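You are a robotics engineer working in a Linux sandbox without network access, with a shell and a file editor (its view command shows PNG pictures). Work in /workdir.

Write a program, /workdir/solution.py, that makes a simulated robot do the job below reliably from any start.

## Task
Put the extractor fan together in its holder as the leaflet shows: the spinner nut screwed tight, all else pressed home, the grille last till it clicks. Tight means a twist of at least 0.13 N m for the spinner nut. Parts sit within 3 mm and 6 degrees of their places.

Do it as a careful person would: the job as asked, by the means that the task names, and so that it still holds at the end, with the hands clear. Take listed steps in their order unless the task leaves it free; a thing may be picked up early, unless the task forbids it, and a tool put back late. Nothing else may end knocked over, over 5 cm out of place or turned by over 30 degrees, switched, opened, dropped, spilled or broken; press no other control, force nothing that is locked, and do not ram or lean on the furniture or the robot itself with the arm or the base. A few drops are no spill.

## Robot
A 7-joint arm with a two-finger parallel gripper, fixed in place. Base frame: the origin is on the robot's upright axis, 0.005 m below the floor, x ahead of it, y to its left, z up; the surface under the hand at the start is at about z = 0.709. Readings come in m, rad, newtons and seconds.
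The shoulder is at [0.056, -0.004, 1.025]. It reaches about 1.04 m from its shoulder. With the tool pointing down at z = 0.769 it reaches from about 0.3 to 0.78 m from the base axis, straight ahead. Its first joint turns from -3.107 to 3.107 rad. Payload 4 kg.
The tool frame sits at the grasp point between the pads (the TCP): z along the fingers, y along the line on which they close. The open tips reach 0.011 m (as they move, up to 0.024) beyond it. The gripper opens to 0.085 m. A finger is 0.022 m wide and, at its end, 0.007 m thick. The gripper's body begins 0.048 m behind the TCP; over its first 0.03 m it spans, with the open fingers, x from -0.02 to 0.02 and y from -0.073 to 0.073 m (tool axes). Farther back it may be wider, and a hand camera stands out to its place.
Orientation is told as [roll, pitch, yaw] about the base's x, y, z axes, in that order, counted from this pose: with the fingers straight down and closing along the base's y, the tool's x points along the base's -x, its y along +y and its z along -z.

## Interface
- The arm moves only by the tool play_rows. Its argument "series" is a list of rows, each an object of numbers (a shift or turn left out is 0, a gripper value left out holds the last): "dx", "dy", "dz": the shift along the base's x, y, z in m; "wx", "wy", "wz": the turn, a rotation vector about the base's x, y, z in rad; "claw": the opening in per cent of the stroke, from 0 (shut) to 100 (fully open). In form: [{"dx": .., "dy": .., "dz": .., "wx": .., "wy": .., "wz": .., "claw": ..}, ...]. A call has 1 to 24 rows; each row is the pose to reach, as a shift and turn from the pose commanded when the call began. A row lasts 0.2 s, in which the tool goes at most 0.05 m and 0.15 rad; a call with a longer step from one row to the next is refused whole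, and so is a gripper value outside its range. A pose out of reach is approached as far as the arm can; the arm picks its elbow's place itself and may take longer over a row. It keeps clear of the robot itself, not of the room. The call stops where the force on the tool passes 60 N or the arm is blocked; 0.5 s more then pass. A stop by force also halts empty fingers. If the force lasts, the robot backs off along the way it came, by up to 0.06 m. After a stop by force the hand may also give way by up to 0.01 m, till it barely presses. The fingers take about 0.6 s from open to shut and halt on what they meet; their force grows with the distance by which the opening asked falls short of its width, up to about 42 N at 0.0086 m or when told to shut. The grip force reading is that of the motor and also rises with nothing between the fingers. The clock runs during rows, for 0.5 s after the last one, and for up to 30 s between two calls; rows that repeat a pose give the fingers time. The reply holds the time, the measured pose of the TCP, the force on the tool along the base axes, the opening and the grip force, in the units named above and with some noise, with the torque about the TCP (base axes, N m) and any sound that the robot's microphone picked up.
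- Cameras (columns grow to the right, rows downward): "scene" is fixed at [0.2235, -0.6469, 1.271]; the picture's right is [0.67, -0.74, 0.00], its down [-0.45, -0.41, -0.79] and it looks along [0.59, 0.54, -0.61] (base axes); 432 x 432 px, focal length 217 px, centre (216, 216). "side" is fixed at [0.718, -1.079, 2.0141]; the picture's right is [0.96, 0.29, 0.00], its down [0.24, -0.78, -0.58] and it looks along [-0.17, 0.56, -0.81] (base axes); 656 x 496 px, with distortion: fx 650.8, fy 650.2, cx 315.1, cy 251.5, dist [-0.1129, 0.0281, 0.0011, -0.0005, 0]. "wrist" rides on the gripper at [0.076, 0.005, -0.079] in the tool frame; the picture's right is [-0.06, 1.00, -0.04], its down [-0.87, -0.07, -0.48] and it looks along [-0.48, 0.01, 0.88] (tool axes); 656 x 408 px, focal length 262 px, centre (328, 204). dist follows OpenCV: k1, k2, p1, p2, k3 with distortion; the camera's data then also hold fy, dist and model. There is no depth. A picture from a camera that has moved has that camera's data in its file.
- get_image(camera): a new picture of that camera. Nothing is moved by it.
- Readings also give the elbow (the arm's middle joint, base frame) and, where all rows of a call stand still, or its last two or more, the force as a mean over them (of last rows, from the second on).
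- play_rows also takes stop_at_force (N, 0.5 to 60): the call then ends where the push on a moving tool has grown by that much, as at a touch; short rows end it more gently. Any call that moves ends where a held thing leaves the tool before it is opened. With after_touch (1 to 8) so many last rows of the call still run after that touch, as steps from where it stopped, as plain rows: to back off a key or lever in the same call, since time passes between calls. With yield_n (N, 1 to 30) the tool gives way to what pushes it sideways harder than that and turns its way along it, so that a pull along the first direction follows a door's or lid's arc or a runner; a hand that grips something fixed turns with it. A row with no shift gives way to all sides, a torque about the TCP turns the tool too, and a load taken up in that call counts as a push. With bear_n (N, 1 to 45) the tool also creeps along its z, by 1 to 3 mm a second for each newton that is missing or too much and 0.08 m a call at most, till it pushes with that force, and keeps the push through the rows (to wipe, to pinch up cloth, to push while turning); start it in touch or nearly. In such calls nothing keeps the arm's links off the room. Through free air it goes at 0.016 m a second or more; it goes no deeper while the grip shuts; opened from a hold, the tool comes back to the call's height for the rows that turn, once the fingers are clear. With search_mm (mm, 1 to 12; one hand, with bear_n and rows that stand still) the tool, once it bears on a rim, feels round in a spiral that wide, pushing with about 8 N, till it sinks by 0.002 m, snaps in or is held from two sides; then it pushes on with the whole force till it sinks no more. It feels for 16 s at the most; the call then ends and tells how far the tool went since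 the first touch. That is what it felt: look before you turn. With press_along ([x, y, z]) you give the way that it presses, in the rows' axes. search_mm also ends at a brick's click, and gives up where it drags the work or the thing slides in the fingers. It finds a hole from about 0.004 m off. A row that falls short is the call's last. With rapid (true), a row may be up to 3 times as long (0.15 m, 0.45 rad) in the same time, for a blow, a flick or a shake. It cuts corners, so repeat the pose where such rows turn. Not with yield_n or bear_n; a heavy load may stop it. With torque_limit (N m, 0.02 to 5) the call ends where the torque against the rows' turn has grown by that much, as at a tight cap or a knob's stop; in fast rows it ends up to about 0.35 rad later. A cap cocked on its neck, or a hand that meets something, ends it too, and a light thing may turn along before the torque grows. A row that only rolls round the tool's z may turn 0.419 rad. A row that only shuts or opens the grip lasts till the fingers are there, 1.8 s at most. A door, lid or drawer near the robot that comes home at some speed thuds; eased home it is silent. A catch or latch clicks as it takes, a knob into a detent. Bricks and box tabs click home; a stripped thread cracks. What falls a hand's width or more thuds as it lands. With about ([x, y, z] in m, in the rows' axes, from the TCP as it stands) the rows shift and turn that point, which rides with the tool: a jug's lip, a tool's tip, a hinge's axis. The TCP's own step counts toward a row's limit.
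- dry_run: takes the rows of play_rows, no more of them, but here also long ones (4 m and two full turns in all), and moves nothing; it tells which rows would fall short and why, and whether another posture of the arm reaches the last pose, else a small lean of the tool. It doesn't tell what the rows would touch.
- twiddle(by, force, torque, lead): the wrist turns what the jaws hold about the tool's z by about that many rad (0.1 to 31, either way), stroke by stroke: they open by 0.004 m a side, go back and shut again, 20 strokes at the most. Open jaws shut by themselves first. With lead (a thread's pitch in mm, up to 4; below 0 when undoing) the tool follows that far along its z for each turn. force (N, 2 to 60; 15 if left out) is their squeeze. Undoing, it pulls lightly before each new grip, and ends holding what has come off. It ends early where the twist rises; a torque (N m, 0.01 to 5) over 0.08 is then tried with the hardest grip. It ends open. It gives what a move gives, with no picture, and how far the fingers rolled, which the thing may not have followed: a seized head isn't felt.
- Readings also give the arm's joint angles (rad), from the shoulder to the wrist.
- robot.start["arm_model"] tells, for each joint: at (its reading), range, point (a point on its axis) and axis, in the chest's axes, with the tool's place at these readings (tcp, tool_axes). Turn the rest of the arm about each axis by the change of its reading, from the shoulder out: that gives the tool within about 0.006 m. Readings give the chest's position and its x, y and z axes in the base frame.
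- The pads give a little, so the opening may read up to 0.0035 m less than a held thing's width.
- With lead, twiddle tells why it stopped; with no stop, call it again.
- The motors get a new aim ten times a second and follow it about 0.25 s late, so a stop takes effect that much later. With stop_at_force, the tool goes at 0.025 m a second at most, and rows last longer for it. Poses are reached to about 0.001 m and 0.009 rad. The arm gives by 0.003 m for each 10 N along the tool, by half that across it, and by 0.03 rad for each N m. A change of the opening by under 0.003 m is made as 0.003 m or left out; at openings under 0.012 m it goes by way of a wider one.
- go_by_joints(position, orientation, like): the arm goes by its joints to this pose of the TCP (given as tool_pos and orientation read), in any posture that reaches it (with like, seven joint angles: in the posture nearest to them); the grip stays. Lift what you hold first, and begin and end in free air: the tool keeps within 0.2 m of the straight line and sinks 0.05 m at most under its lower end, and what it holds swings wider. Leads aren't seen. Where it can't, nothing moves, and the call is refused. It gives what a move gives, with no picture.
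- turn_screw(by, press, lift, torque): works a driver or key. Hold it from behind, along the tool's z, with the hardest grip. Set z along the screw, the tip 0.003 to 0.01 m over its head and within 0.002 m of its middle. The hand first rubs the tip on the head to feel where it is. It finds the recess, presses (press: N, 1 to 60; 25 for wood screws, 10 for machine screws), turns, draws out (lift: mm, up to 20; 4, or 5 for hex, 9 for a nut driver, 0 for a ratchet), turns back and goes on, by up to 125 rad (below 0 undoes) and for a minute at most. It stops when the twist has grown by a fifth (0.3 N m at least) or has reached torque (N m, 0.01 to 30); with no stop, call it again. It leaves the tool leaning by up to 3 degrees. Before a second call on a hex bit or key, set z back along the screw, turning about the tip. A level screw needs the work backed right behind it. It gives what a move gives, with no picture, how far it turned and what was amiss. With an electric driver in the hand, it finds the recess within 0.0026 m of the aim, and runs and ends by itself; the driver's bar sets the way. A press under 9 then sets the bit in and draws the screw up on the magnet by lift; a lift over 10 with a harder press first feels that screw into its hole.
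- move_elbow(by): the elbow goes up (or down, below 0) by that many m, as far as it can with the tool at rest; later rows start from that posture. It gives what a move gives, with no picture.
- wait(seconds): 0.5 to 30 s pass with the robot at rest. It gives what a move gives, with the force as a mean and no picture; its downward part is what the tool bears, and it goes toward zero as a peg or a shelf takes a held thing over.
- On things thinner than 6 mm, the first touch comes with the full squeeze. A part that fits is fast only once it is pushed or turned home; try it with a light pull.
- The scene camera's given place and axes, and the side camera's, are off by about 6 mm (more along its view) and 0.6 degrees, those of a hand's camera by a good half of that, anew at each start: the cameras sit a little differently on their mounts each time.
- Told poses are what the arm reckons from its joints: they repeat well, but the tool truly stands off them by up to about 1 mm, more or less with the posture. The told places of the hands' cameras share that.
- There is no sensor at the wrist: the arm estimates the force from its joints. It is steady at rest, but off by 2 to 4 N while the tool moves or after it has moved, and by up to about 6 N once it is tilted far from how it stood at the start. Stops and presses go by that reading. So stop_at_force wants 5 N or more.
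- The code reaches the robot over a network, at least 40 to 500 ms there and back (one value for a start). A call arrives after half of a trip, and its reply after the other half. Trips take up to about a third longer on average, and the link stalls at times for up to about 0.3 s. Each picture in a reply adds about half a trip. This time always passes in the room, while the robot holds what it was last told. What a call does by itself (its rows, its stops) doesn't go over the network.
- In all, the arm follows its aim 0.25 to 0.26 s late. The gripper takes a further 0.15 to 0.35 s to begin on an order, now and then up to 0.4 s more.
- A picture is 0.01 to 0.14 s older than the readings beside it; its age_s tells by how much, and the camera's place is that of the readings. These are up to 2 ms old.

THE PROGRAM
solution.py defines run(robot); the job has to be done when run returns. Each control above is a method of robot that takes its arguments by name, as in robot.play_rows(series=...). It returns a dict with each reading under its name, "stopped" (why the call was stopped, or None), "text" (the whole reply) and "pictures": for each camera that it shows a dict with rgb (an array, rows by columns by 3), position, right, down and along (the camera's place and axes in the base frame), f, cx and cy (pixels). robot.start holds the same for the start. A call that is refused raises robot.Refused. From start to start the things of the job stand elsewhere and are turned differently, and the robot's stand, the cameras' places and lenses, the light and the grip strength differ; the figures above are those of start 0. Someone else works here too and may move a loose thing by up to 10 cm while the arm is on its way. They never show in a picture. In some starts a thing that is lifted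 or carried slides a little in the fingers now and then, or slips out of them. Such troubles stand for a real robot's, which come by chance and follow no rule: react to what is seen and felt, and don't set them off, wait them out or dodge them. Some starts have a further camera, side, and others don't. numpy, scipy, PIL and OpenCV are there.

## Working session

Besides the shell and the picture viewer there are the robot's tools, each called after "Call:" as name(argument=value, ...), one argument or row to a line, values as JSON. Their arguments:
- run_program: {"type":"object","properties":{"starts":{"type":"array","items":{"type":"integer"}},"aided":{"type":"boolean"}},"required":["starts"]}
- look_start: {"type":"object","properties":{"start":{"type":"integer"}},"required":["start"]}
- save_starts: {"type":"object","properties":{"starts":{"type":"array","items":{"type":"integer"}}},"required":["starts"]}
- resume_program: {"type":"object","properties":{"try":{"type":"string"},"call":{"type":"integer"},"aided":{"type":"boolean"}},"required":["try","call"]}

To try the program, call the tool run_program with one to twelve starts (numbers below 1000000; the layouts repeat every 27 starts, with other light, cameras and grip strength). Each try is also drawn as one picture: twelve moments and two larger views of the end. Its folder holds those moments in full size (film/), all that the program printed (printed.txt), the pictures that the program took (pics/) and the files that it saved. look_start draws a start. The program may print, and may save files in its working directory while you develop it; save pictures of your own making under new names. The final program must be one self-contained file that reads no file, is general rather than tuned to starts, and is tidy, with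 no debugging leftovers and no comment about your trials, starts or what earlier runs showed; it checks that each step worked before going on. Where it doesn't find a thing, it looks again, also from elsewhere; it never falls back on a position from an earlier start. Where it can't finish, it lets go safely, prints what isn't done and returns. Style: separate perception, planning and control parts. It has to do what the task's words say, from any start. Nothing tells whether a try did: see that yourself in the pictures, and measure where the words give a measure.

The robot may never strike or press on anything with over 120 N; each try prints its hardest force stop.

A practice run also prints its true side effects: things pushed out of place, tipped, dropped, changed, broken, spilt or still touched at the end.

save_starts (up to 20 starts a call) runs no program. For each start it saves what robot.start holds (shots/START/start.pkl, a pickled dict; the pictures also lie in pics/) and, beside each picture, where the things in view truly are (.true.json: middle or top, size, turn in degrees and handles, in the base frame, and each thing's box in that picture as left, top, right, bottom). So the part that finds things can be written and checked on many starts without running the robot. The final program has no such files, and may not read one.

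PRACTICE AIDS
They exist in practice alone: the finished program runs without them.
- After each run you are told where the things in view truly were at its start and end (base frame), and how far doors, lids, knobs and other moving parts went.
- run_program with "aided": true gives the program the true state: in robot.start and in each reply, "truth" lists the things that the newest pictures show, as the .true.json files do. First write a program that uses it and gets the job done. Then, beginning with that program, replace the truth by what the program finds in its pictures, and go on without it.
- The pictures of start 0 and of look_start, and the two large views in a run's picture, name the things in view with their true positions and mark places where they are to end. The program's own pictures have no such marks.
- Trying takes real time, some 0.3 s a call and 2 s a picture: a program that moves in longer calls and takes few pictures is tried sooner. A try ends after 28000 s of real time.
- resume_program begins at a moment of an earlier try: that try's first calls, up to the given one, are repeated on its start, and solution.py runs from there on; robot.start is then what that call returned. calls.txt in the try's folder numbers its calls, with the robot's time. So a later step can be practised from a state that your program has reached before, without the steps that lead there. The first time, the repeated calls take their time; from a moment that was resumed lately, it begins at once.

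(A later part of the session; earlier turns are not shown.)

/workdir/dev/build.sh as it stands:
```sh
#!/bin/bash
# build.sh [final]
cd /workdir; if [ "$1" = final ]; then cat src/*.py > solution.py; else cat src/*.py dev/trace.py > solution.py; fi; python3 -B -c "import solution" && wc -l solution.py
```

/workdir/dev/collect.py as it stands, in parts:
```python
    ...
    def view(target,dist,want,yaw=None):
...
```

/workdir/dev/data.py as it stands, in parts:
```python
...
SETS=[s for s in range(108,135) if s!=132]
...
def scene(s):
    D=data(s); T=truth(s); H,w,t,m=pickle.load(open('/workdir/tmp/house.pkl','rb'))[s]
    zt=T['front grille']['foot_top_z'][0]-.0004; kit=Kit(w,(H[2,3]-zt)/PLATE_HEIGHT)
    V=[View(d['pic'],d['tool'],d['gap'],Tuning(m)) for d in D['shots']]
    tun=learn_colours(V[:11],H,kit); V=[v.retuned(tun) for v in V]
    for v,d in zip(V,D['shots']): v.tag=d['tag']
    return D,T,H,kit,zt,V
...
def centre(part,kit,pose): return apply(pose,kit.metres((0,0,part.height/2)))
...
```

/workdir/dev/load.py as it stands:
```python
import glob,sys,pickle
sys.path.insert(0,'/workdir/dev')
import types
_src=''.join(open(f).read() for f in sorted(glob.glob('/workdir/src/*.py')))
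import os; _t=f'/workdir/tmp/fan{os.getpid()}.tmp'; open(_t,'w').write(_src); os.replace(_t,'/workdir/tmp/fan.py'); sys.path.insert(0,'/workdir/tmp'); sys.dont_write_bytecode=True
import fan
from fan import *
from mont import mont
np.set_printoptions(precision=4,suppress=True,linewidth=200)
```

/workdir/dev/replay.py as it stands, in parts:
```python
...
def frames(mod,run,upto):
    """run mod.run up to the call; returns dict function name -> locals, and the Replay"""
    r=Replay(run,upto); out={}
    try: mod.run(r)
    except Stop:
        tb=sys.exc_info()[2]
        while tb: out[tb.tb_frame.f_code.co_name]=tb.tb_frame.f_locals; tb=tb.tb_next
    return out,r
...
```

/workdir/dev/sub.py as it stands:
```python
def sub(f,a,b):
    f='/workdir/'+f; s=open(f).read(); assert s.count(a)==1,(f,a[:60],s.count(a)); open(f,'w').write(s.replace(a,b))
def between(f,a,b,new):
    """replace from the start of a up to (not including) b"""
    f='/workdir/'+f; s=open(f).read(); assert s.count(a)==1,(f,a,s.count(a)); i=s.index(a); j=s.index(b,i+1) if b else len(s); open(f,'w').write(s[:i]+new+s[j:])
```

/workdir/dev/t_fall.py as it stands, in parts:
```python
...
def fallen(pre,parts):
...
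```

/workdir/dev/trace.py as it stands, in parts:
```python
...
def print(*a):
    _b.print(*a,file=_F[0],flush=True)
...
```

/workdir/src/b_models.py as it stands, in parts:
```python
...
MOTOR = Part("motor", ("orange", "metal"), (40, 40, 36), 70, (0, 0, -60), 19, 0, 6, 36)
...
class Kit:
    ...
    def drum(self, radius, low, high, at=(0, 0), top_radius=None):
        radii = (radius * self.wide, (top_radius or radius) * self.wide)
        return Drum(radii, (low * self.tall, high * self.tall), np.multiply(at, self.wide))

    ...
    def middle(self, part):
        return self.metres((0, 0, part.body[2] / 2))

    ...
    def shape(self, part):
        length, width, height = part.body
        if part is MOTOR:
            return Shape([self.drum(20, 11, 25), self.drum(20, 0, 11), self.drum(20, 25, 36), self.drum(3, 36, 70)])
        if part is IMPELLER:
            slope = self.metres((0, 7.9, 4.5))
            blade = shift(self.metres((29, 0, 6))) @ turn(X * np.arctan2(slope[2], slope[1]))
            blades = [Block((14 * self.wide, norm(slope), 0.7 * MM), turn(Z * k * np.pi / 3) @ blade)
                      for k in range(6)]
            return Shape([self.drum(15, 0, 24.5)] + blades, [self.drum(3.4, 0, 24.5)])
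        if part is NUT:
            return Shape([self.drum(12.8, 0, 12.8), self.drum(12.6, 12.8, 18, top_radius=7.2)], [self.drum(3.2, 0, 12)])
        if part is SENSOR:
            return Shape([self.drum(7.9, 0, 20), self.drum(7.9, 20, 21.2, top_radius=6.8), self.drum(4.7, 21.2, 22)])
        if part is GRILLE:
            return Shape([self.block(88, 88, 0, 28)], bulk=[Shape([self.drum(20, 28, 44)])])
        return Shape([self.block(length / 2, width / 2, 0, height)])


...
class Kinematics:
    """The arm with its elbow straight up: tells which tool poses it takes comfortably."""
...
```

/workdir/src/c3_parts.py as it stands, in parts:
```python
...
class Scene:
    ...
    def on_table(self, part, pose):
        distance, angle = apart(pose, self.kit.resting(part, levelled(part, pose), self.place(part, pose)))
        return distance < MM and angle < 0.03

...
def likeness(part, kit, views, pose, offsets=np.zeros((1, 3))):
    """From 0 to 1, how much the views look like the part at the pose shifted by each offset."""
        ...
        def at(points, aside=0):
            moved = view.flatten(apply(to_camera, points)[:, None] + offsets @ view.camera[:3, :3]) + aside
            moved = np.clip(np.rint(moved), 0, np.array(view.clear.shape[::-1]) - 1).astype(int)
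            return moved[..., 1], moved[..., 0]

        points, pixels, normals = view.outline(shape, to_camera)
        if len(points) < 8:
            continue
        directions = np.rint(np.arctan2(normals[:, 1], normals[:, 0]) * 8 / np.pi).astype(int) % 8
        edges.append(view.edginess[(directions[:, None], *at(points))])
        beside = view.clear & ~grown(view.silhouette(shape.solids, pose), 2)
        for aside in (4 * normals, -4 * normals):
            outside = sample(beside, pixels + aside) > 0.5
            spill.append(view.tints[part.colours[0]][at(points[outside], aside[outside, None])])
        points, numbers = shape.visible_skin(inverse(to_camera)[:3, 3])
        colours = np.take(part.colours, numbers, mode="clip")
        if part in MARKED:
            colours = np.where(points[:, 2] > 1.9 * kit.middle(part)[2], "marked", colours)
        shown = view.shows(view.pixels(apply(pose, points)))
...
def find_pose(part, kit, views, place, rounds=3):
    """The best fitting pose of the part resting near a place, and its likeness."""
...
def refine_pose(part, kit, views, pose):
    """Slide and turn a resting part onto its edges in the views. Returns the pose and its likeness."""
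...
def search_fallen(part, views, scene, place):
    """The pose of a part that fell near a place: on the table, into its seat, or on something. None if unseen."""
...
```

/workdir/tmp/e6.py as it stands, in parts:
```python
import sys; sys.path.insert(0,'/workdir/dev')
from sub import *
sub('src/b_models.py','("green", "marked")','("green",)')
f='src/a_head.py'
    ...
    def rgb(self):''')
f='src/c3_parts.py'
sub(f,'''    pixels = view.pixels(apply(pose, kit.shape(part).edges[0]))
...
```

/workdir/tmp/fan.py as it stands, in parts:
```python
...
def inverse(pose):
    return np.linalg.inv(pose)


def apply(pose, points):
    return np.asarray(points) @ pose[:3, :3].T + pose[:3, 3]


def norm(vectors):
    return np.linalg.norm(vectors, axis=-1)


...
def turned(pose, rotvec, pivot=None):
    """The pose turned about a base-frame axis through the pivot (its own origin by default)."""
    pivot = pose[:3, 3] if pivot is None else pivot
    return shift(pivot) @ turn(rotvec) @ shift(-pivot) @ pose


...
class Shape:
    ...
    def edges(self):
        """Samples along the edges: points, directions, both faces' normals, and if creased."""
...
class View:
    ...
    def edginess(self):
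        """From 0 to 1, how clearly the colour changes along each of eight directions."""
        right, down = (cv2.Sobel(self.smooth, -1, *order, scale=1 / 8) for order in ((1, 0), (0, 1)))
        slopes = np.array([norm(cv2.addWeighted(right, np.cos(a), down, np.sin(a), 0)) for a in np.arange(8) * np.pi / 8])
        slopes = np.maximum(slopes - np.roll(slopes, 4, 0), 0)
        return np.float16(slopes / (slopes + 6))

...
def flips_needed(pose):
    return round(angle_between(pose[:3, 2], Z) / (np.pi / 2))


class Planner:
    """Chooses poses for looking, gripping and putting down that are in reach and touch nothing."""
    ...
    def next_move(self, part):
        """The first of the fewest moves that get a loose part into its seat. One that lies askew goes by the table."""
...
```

```bash
cd /workdir && export OMP_NUM_THREADS=1 OPENBLAS_NUM_THREADS=1 && cat > /tmp/e.py <<'E'
import sys; sys.path.insert(0,'/workdir/dev')
from sub import *
f='src/c3_parts.py'
sub(f,'''        edges.append(view.edginess[(directions[:, None], *at(points))])
''','''        on_shaft = points[:, 2] > 2.1 * kit.middle(part)[2]     # thin, but all that tells the motor's ends apart
        edges.append(np.repeat(view.edginess[(directions[:, None], *at(points))], 1 + 3 * on_shaft, 0))
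''')
sub('src/b_models.py','self.drum(3, 36, 70)','self.drum(2.7, 36, 70)')
E
python3 /tmp/e.py; cd dev; cat > /tmp/t.py <<'E'
import sys; sys.path.insert(0,'/workdir/dev')
from data import *
S=pickle.load(open('/workdir/tmp/scenes.pkl','rb')); R=[]
for s in SETS:
    pose=S[s]['loose']['motor']
    D,T,H,kit,zt,V=scene(s); vs=[v for v in V if v.tag=='fan motor'][:2]; k=kit
    a=find_pose(MOTOR,k,vs,np.array([*apply(pose,kit.middle(MOTOR))[:2]+.003,zt])); b=refine_pose(MOTOR,k,vs,turned(a[0],Z*np.pi,apply(a[0],kit.middle(MOTOR))))
    R.append((a[1],a[1]-b[1],norm(centre(MOTOR,kit,a[0])-T['fan motor']['centre'])*1e3))
print(np.array(R).T.round(2))
import replay
L,r=replay.frames(fan,'024_start144',41); l=L['install']; V=l['views']; pose=l['scene'].loose[MOTOR]; kit=l['scene'].kit; print(centre(MOTOR,kit,pose),likeness(MOTOR,kit,V,pose),refine_pose(MOTOR,kit,V,turned(pose,Z*np.pi,apply(pose,kit.middle(MOTOR))))[1])
E
python3 /tmp/t.py; cat > /tmp/t2.py <<'E'
import sys; sys.path.insert(0,'/workdir/dev')
from t_fall import *
for e in fallen(['024_start144'],'mot'):
    r=search_fallen(e.part,e.V,e.scene,e.pose); print(centre(MOTOR,e.kit,r)-e.c,r[2,2],likeness(MOTOR,e.kit,e.V,r),e.scene.on_table(MOTOR,r))
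    st,_=pickle.load(open('/workdir/runs/024_start144/log.pkl','rb')); K=Kinematics(st)
    pl=Planner(K,e.scene,apply(inverse(e.V[0].tool),e.V[0].eye)); e.scene.loose[e.part]=r
    for i in range(4):
        m=pl.next_move(e.part); print(m.mounts,flips_needed(m.target)); e.scene.loose[e.part]=m.target
        if m.mounts: break
    break
E
python3 /tmp/t2.py
```

```text
[[0.56 0.55 0.58 0.49 0.56 0.6  0.61 0.58 0.57 0.52 0.57 0.49 0.56 0.49 0.47 0.62 0.58 0.48 0.58 0.55 0.57 0.6  0.58 0.58 0.42 0.61]
 [0.2  0.24 0.24 0.16 0.22 0.26 0.23 0.25 0.22 0.18 0.26 0.16 0.23 0.2  0.17 0.28 0.23 0.15 0.28 0.22 0.23 0.22 0.27 0.27 0.11 0.28]
 [0.96 0.8  0.36 1.05 1.03 0.56 0.61 1.   1.52 0.29 1.78 0.65 0.57 1.63 0.66 1.2  1.23 1.21 0.25 0.58 0.49 1.48 0.76 0.62 1.39 0.9 ]]
[ 0.3514 -0.3087  0.7534] [0.4871] 0.33448050749723796
[ 0.3303 -0.0761 -0.0126] 6.123233995736766e-17 [0.2972] TrueTraceback (most recent call last):
  File "/tmp/t2.py", line 8, in <module>
    m=pl.next_move(e.part); print(m.mounts,flips_needed(m.target)); e.scene.loose[e.part]=m.target
  File "/workdir/tmp/fan.py", line 1244, in next_move
    raise Setback("there is no way to take it")
fan.Setback: there is no way to take it
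```

```bash
cd /workdir/dev && export OMP_NUM_THREADS=1 OPENBLAS_NUM_THREADS=1 && cat > /tmp/t2.py <<'E'
import sys; sys.path.insert(0,'/workdir/dev')
from data import *
import replay
L,r=replay.frames(fan,'024_start144',56); l=L['look_on_table']; pose=l['pose']; sc=l['scene']; pl=l['self'].planner
print(centre(MOTOR,sc.kit,pose),pose[2,2],likeness(MOTOR,sc.kit,l['views'],pose))
sc.loose[MOTOR]=pose
for i in range(4):
    m=pl.next_move(MOTOR); print(m.mounts,flips_needed(m.target)); sc.loose[MOTOR]=m.target
    if m.mounts: break
E
python3 /tmp/t2.py; cd ..; dev/build.sh
```

```text
motor: the hand ended 7 mm short of its aim
DIVERGED at 44 get_image play_rows
2034 solution.pyTraceback (most recent call last):
  File "/tmp/t2.py", line 4, in <module>
    L,r=replay.frames(fan,'024_start144',56); l=L['look_on_table']; pose=l['pose']; sc=l['scene']; pl=l['self'].planner
                                                ~^^^^^^^^^^^^^^^^^
KeyError: 'look_on_table'
```

Call:
run_program(
  starts=[152,153,154,155,156,157,158,160,161],
  aided=true,
)

```text
start 152: the program ran to its end; ended at 877 s after 373 calls; force stops 0; side effects: none; picture: runs/025_start152/film.png
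truly, at the start (base frame, m): capacitor middle [0.711, 0.211, 0.691], turned -67.0 degrees; humidity sensor middle [0.531, 0.231, 0.691], turned 169.0 degrees; fan motor middle [0.622, -0.488, 0.699], turned 146.0 degrees; impeller middle [0.444, -0.221, 0.692], turned 129.0 degrees; spinner nut middle [0.554, -0.339, 0.689], turned 66.0 degrees; timer module middle [0.484, -0.389, 0.688], turned -45.0 degrees; terminal block middle [0.445, -0.482, 0.688], turned 16.0 degrees; front grille middle [0.573, 0.1, 0.701], turned -137.0 degrees; fan housing middle [0.606, -0.162, 0.715], turned -96.0 degrees
truly, at the end (base frame, m): capacitor middle [0.665, -0.168, 0.752], turned -96.0 degrees; humidity sensor middle [0.547, -0.156, 0.752], turned 133.0 degrees; fan motor middle [0.606, -0.162, 0.718], turned 137.0 degrees; impeller middle [0.606, -0.162, 0.732], turned 140.0 degrees; spinner nut middle [0.606, -0.162, 0.752], turned -71.0 degrees; timer module middle [0.6, -0.22, 0.752], turned -96.0 degrees; terminal block middle [0.612, -0.103, 0.751], turned 85.0 degrees; front grille middle [0.606, -0.162, 0.762], turned 174.0 degrees; fan housing middle [0.606, -0.162, 0.715], turned -96.0 degrees; leaflet middle [0.822, -0.148, 0.799], turned -93.0 degrees

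start 153: the program ran to its end; ended at 1011 s after 400 calls; force stops 0; side effects: none; picture: runs/025_start153/film.png
truly, at the start (base frame, m): capacitor middle [0.114, -0.646, 0.768], turned -128.0 degrees; humidity sensor middle [0.454, -0.254, 0.768], turned -135.0 degrees; fan motor middle [0.337, -0.616, 0.776], turned -38.0 degrees; impeller middle [0.283, -0.463, 0.769], turned -173.0 degrees; spinner nut middle [0.194, -0.528, 0.766], turned 109.0 degrees; timer module middle [0.627, -0.095, 0.764], turned -48.0 degrees; terminal block middle [0.355, -0.799, 0.764], turned 21.0 degrees; front grille middle [0.649, -0.289, 0.779], turned 1.0 degrees; fan housing middle [0.452, -0.524, 0.795], turned -136.0 degrees
truly, at the end (base frame, m): capacitor middle [0.5, -0.573, 0.836], turned -136.0 degrees; humidity sensor middle [0.405, -0.475, 0.836], turned -151.0 degrees; fan motor middle [0.453, -0.524, 0.798], turned 116.0 degrees; impeller middle [0.453, -0.524, 0.814], turned -169.0 degrees; spinner nut middle [0.453, -0.524, 0.837], turned -61.0 degrees; timer module middle [0.404, -0.571, 0.837], turned -136.0 degrees; terminal block middle [0.501, -0.477, 0.836], turned 44.0 degrees; front grille middle [0.453, -0.524, 0.848], turned -46.0 degrees; fan housing middle [0.453, -0.524, 0.795], turned -136.0 degrees; leaflet middle [0.715, -0.688, 0.907], turned -116.0 degrees

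start 154: the program ran to its end; ended at 830 s after 365 calls; force stops 0; side effects: none; picture: runs/025_start154/film.png
truly, at the start (base frame, m): capacitor middle [0.599, 0.047, 0.718], turned 55.0 degrees; humidity sensor middle [0.428, -0.493, 0.718], turned -170.0 degrees; fan motor middle [0.343, -0.109, 0.725], turned 98.0 degrees; impeller middle [0.385, -0.419, 0.719], turned -104.0 degrees; spinner nut middle [0.395, 0.274, 0.716], turned -101.0 degrees; timer module middle [0.428, -0.293, 0.715], turned 32.0 degrees; terminal block middle [0.302, -0.464, 0.715], turned -96.0 degrees; front grille middle [0.463, 0.079, 0.729], turned -112.0 degrees
truly, at the end (base frame, m): capacitor middle [0.565, -0.135, 0.781], turned 84.0 degrees; humidity sensor middle [0.447, -0.122, 0.781], turned -146.0 degrees; fan motor middle [0.506, -0.129, 0.746], turned -178.0 degrees; impeller middle [0.506, -0.129, 0.76], turned -75.0 degrees; spinner nut middle [0.506, -0.129, 0.781], turned -151.0 degrees; timer module middle [0.5, -0.188, 0.781], turned -96.0 degrees; terminal block middle [0.513, -0.07, 0.78], turned -96.0 degrees; front grille middle [0.506, -0.129, 0.791], turned -96.0 degrees; fan housing middle [0.506, -0.129, 0.743], turned -96.0 degrees; leaflet middle [0.76, -0.171, 0.835], turned -111.0 degrees

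start 155: the program ran to its end; ended at 780 s after 348 calls; force stops 1, the hardest at 60 N; side effects: none; picture: runs/025_start155/film.png
truly, at the start (base frame, m): capacitor middle [0.385, -0.527, 0.751], turned 62.0 degrees; humidity sensor middle [0.489, 0.132, 0.751], turned -15.0 degrees; fan motor middle [0.337, -0.263, 0.757], turned -57.0 degrees; impeller middle [0.387, 0.061, 0.752], turned 3.0 degrees; spinner nut middle [0.46, -0.293, 0.749], turned -60.0 degrees; timer module middle [0.404, 0.22, 0.747], turned 70.0 degrees; terminal block middle [0.38, -0.335, 0.747], turned -6.0 degrees; front grille middle [0.606, 0.056, 0.762], turned -32.0 degrees
truly, at the end (base frame, m): capacitor middle [0.576, -0.148, 0.818], turned 85.0 degrees; fan motor middle [0.518, -0.143, 0.78], turned 143.0 degrees; impeller middle [0.518, -0.143, 0.796], turned -41.0 degrees; spinner nut middle [0.518, -0.143, 0.818], turned -135.0 degrees; timer module middle [0.513, -0.201, 0.818], turned -95.0 degrees; terminal block middle [0.523, -0.085, 0.817], turned -95.0 degrees; front grille middle [0.518, -0.143, 0.829], turned -95.0 degrees; fan housing middle [0.518, -0.143, 0.777], turned -95.0 degrees; leaflet middle [0.795, -0.255, 0.876], turned -93.0 degrees

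start 156: the program ran to its end; ended at 889 s after 369 calls; force stops 0; side effects: none; picture: runs/025_start156/film.png
truly, at the start (base frame, m): capacitor middle [0.077, -0.728, 0.639], turned 133.0 degrees; humidity sensor middle [0.504, -0.14, 0.639], turned 48.0 degrees; fan motor middle [0.099, -0.408, 0.648], turned -167.0 degrees; impeller middle [0.086, -0.544, 0.641], turned 20.0 degrees; spinner nut middle [0.162, -0.666, 0.637], turned 73.0 degrees; timer module middle [0.026, -0.621, 0.636], turned -154.0 degrees; terminal block middle [0.337, -0.153, 0.636], turned -66.0 degrees; front grille middle [0.392, -0.306, 0.651], turned -162.0 degrees; fan housing middle [0.242, -0.49, 0.666], turned -137.0 degrees
truly, at the end (base frame, m): capacitor middle [0.287, -0.538, 0.706], turned -137.0 degrees; humidity sensor middle [0.198, -0.443, 0.706], turned 1.0 degrees; fan motor middle [0.242, -0.491, 0.669], turned 82.0 degrees; impeller middle [0.242, -0.491, 0.684], turned 39.0 degrees; spinner nut middle [0.242, -0.491, 0.707], turned 29.0 degrees; timer module middle [0.195, -0.535, 0.706], turned -137.0 degrees; terminal block middle [0.29, -0.446, 0.706], turned -137.0 degrees; front grille middle [0.242, -0.491, 0.718], turned 133.0 degrees; fan housing middle [0.242, -0.491, 0.666], turned -137.0 degrees; leaflet middle [0.456, -0.597, 0.752], turned -139.0 degrees

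start 157: the program ran to its end; ended at 1250 s after 475 calls; force stops 1, the hardest at 60 N; side effects: none; picture: runs/025_start157/film.png
truly, at the start (base frame, m): capacitor middle [0.373, -0.666, 0.799], turned -121.0 degrees; humidity sensor middle [0.14, -0.6, 0.799], turned 154.0 degrees; fan motor middle [0.281, -0.665, 0.807], turned -96.0 degrees; impeller middle [0.213, -0.432, 0.8], turned -13.0 degrees; spinner nut middle [0.668, -0.153, 0.796], turned -132.0 degrees; timer module middle [0.367, -0.304, 0.794], turned -22.0 degrees; terminal block middle [0.649, -0.345, 0.794], turned -91.0 degrees; front grille middle [0.509, -0.23, 0.812], turned 148.0 degrees; fan housing middle [0.441, -0.498, 0.83], turned -136.0 degrees
truly, at the end (base frame, m): capacitor middle [0.373, -0.666, 0.799], turned -121.0 degrees; humidity sensor middle [0.14, -0.6, 0.799], turned 154.0 degrees; fan motor middle [0.44, -0.498, 0.834], turned -151.0 degrees; impeller middle [0.44, -0.498, 0.852], turned 12.0 degrees; spinner nut middle [0.44, -0.498, 0.879], turned -165.0 degrees; timer module middle [0.162, 0.055, 0.055], turned -15.0 degrees; terminal block middle [0.649, -0.345, 0.794], turned -91.0 degrees; front grille middle [0.509, -0.23, 0.812], turned 148.0 degrees; fan housing middle [0.44, -0.498, 0.83], turned -135.0 degrees; leaflet middle [0.612, -0.731, 0.94], turned -116.0 degrees

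start 158: the program ran to its end; ended at 1032 s after 469 calls; force stops 0; side effects: none; picture: runs/025_start158/film.png
truly, at the start (base frame, m): capacitor middle [0.732, -0.027, 0.818], turned -113.0 degrees; humidity sensor middle [0.749, -0.162, 0.818], turned -23.0 degrees; fan motor middle [0.015, -0.536, 0.826], turned -142.0 degrees; impeller middle [0.288, -0.213, 0.819], turned 134.0 degrees; spinner nut middle [0.325, -0.415, 0.815], turned -164.0 degrees; timer module middle [0.313, -0.504, 0.813], turned -160.0 degrees; terminal block middle [0.169, -0.427, 0.813], turned 70.0 degrees; front grille middle [0.545, -0.044, 0.831], turned 42.0 degrees
truly, at the end (base frame, m): capacitor middle [0.457, -0.379, 0.894], turned -140.0 degrees; humidity sensor middle [0.369, -0.272, 0.894], turned -43.0 degrees; fan motor middle [0.413, -0.325, 0.852], turned 14.0 degrees; impeller middle [0.413, -0.325, 0.869], turned 126.0 degrees; timer module middle [0.36, -0.369, 0.894], turned -141.0 degrees; terminal block middle [0.466, -0.281, 0.893], turned 40.0 degrees; front grille middle [0.413, -0.325, 0.907], turned 40.0 degrees; fan housing middle [0.413, -0.325, 0.848], turned -140.0 degrees; leaflet middle [0.563, -0.62, 0.949], turned -122.0 degrees

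start 160: the program ran to its end; ended at 829 s after 367 calls; force stops 0; side effects: none; picture: runs/025_start160/film.png
truly, at the start (base frame, m): capacitor middle [0.261, -0.536, 0.642], turned 125.0 degrees; humidity sensor middle [0.659, -0.275, 0.642], turned 100.0 degrees; fan motor middle [0.097, -0.751, 0.651], turned 97.0 degrees; impeller middle [0.307, -0.353, 0.643], turned -158.0 degrees; spinner nut middle [0.383, -0.655, 0.64], turned -59.0 degrees; timer module middle [0.701, -0.104, 0.64], turned -174.0 degrees; terminal block middle [0.207, -0.593, 0.641], turned 173.0 degrees; front grille middle [0.511, -0.206, 0.652], turned -30.0 degrees; fan housing middle [0.41, -0.466, 0.665], turned -129.0 degrees
truly, at the end (base frame, m): capacitor middle [0.458, -0.506, 0.7], turned 50.0 degrees; humidity sensor middle [0.363, -0.427, 0.7], turned 60.0 degrees; fan motor middle [0.41, -0.466, 0.668], turned 53.0 degrees; impeller middle [0.41, -0.466, 0.681], turned -164.0 degrees; spinner nut middle [0.41, -0.466, 0.7], turned 133.0 degrees; timer module middle [0.371, -0.514, 0.7], turned 50.0 degrees; terminal block middle [0.45, -0.419, 0.699], turned -129.0 degrees; front grille middle [0.41, -0.466, 0.71], turned -40.0 degrees; fan housing middle [0.41, -0.466, 0.665], turned -130.0 degrees; leaflet middle [0.6, -0.721, 0.748], turned -133.0 degrees

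start 161: the program ran to its end; ended at 699 s after 441 calls; force stops 0; side effects: none; picture: runs/025_start161/film.png
truly, at the start (base frame, m): capacitor middle [0.526, -0.333, 0.926], turned 97.0 degrees; humidity sensor middle [0.597, 0.143, 0.926], turned -71.0 degrees; fan motor middle [0.547, -0.473, 0.934], turned -119.0 degrees; impeller middle [0.297, -0.147, 0.928], turned -57.0 degrees; spinner nut middle [0.471, -0.264, 0.924], turned 46.0 degrees; timer module middle [0.36, 0.287, 0.921], turned -14.0 degrees; terminal block middle [0.387, -0.493, 0.921], turned -22.0 degrees; front grille middle [0.385, 0.104, 0.941], turned -93.0 degrees; fan housing middle [0.519, -0.129, 0.96], turned -89.0 degrees
truly, at the end (base frame, m): capacitor middle [0.526, -0.333, 0.926], turned 97.0 degrees; humidity sensor middle [0.597, 0.143, 0.926], turned -71.0 degrees; fan motor middle [0.519, -0.129, 0.964], turned -111.0 degrees; impeller middle [0.297, -0.147, 0.928], turned -57.0 degrees; spinner nut middle [0.471, -0.264, 0.924], turned 46.0 degrees; timer module middle [0.36, 0.287, 0.921], turned -14.0 degrees; terminal block middle [0.387, -0.493, 0.921], turned -22.0 degrees; front grille middle [0.385, 0.104, 0.941], turned -93.0 degrees; fan housing middle [0.519, -0.129, 0.96], turned -89.0 degrees
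```

```bash
cd /workdir && N=8 python3 dev/rep.py 025; grep -h "passed its" runs/025*/trace.txt | cut -c1-130
```

```text
025_start152 OK  t876 n373 cpu 44 mem 316 mot:rM! imp:M! spi:MtttP tim:rrM! ter:rM! cap:MP hum:MP gri:Ms!
025_start153 OK  t1011 n400 cpu 52 mem 425 mot:rrM! imp:M! spi:MtttP tim:rM! ter:rrM! cap:MP hum:MP gri:M!
    .237 terminal block: it left the fingers
    .249 FALLEN terminal block ([210,-107,-61],90,s0.60,table) (true,[210,-107,-61],90)
025_start154 OK  t830 n365 cpu 41 mem 290 mot:rrM! imp:M! spi:MtttP tim:rM! ter:rM! cap:MP hum:MP gri:M!
    .171 refused
025_start155 OK  t780 n348 cpu 41 mem 302 mot:rM! imp:M! spi:MtttP tim:rM! ter:rM! cap:MP hum:MP gri:M!
    .228 capacitor: there is no way to look at it
025_start156 OK  t889 n369 cpu 43 mem 288 mot:rM! imp:M! spi:MtttP tim:rM! ter:rrM! cap:MP hum:MP gri:Ms!
025_start157 BAD t1250 n475 cpu 249 mem 515 mot:rrM! imp:M! spi:MtttP tim:rrrPrrrrrrrrrrrr
    .173 timer module: it left the fingers
    .184 FALLEN timer module ([-54,-185,-71],90,s0.67,table) (true,[-54,-185,-71],90)
    .193 timer module: the fingers shut to 0 mm instead of 26.9 mm
    .204 FALLEN timer module ([6,-212,-71],90,s0.67,table) (true,[6,-212,-71],90)
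    .216 heard thud
    .216 timer module: it left the fingers
    .227 FALLEN timer module ([71,1,11],3,s0.47,mouth) (true,[-188,-589,-810],90)
    .239 timer module: its top is -19.3 mm off
025_start158 OK  t1032 n469 cpu 74 mem 408 mot:rM! imp:M! spi:rMtttP tim:rrM! ter:rrMM! cap:MP hum:rMP gri:Ms!
    .247 terminal block: it is no longer where it was
    .258 FALLEN terminal block ([168,-48,-68],90,s0.69,table) (true,[169,-47,-68],90)
    .291 heard thud
    .291 terminal block: it left the fingers
    .302 FALLEN terminal block ([142,40,-65],0,s0.55,table) (true,[142,41,-65],0)
025_start160 OK  t829 n367 cpu 43 mem 310 mot:rM! imp:M! spi:rMtttP tim:rrM! ter:M! cap:MP hum:MP gri:M!
025_start161 BAD t699 n441 cpu 77 mem 351 mot:rrM! imp:
    .103 refused
    .105 refused
    .107 refused
    .109 refused
    .109 impeller: go_by_joints was refused: it found no way there; nothing moved
    .125 refused
    .127 refused
    .129 refused
   .182 play {'bear_n': 45, 'press_along': [0, 0, -1], 'd': [0.0, 0.0, 0.0]} t535 [511.2, -200.5, 840.5] [-0.0, 0.0, 3.05] F [0.0,
   .458 play {'d': [0.0, 0.0, 0.0]} t1210 [382.9, -534.1, 898.3] [-0.07, 0.14, 0.8] F [-0.0, -1.0, -1.0] g0.0 row 1: the force on 
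```

```bash
cd /workdir && ls && wc -l src/*.py && ls -d runs/* 2>/dev/null | tail -20; df -h . | tail -1
```

```text
dev
pics
runs
shots
solution.py
src
start0
tmp
  221 src/a_head.py
  249 src/b_models.py
  203 src/c1_view.py
  104 src/c2_housing.py
  348 src/c3_parts.py
  258 src/d_planning.py
  144 src/e_control.py
  438 src/f_job.py
 1965 total
runs/023_start141
runs/023_start142
runs/024_start143
runs/024_start144
runs/024_start145
runs/024_start146
runs/024_start147
runs/024_start148
runs/024_start149
runs/024_start150
runs/024_start151
runs/025_start152
runs/025_start153
runs/025_start154
runs/025_start155
runs/025_start156
runs/025_start157
runs/025_start158
runs/025_start160
runs/025_start161
/dev/vda        252G  8.4G   73G  11% /
```

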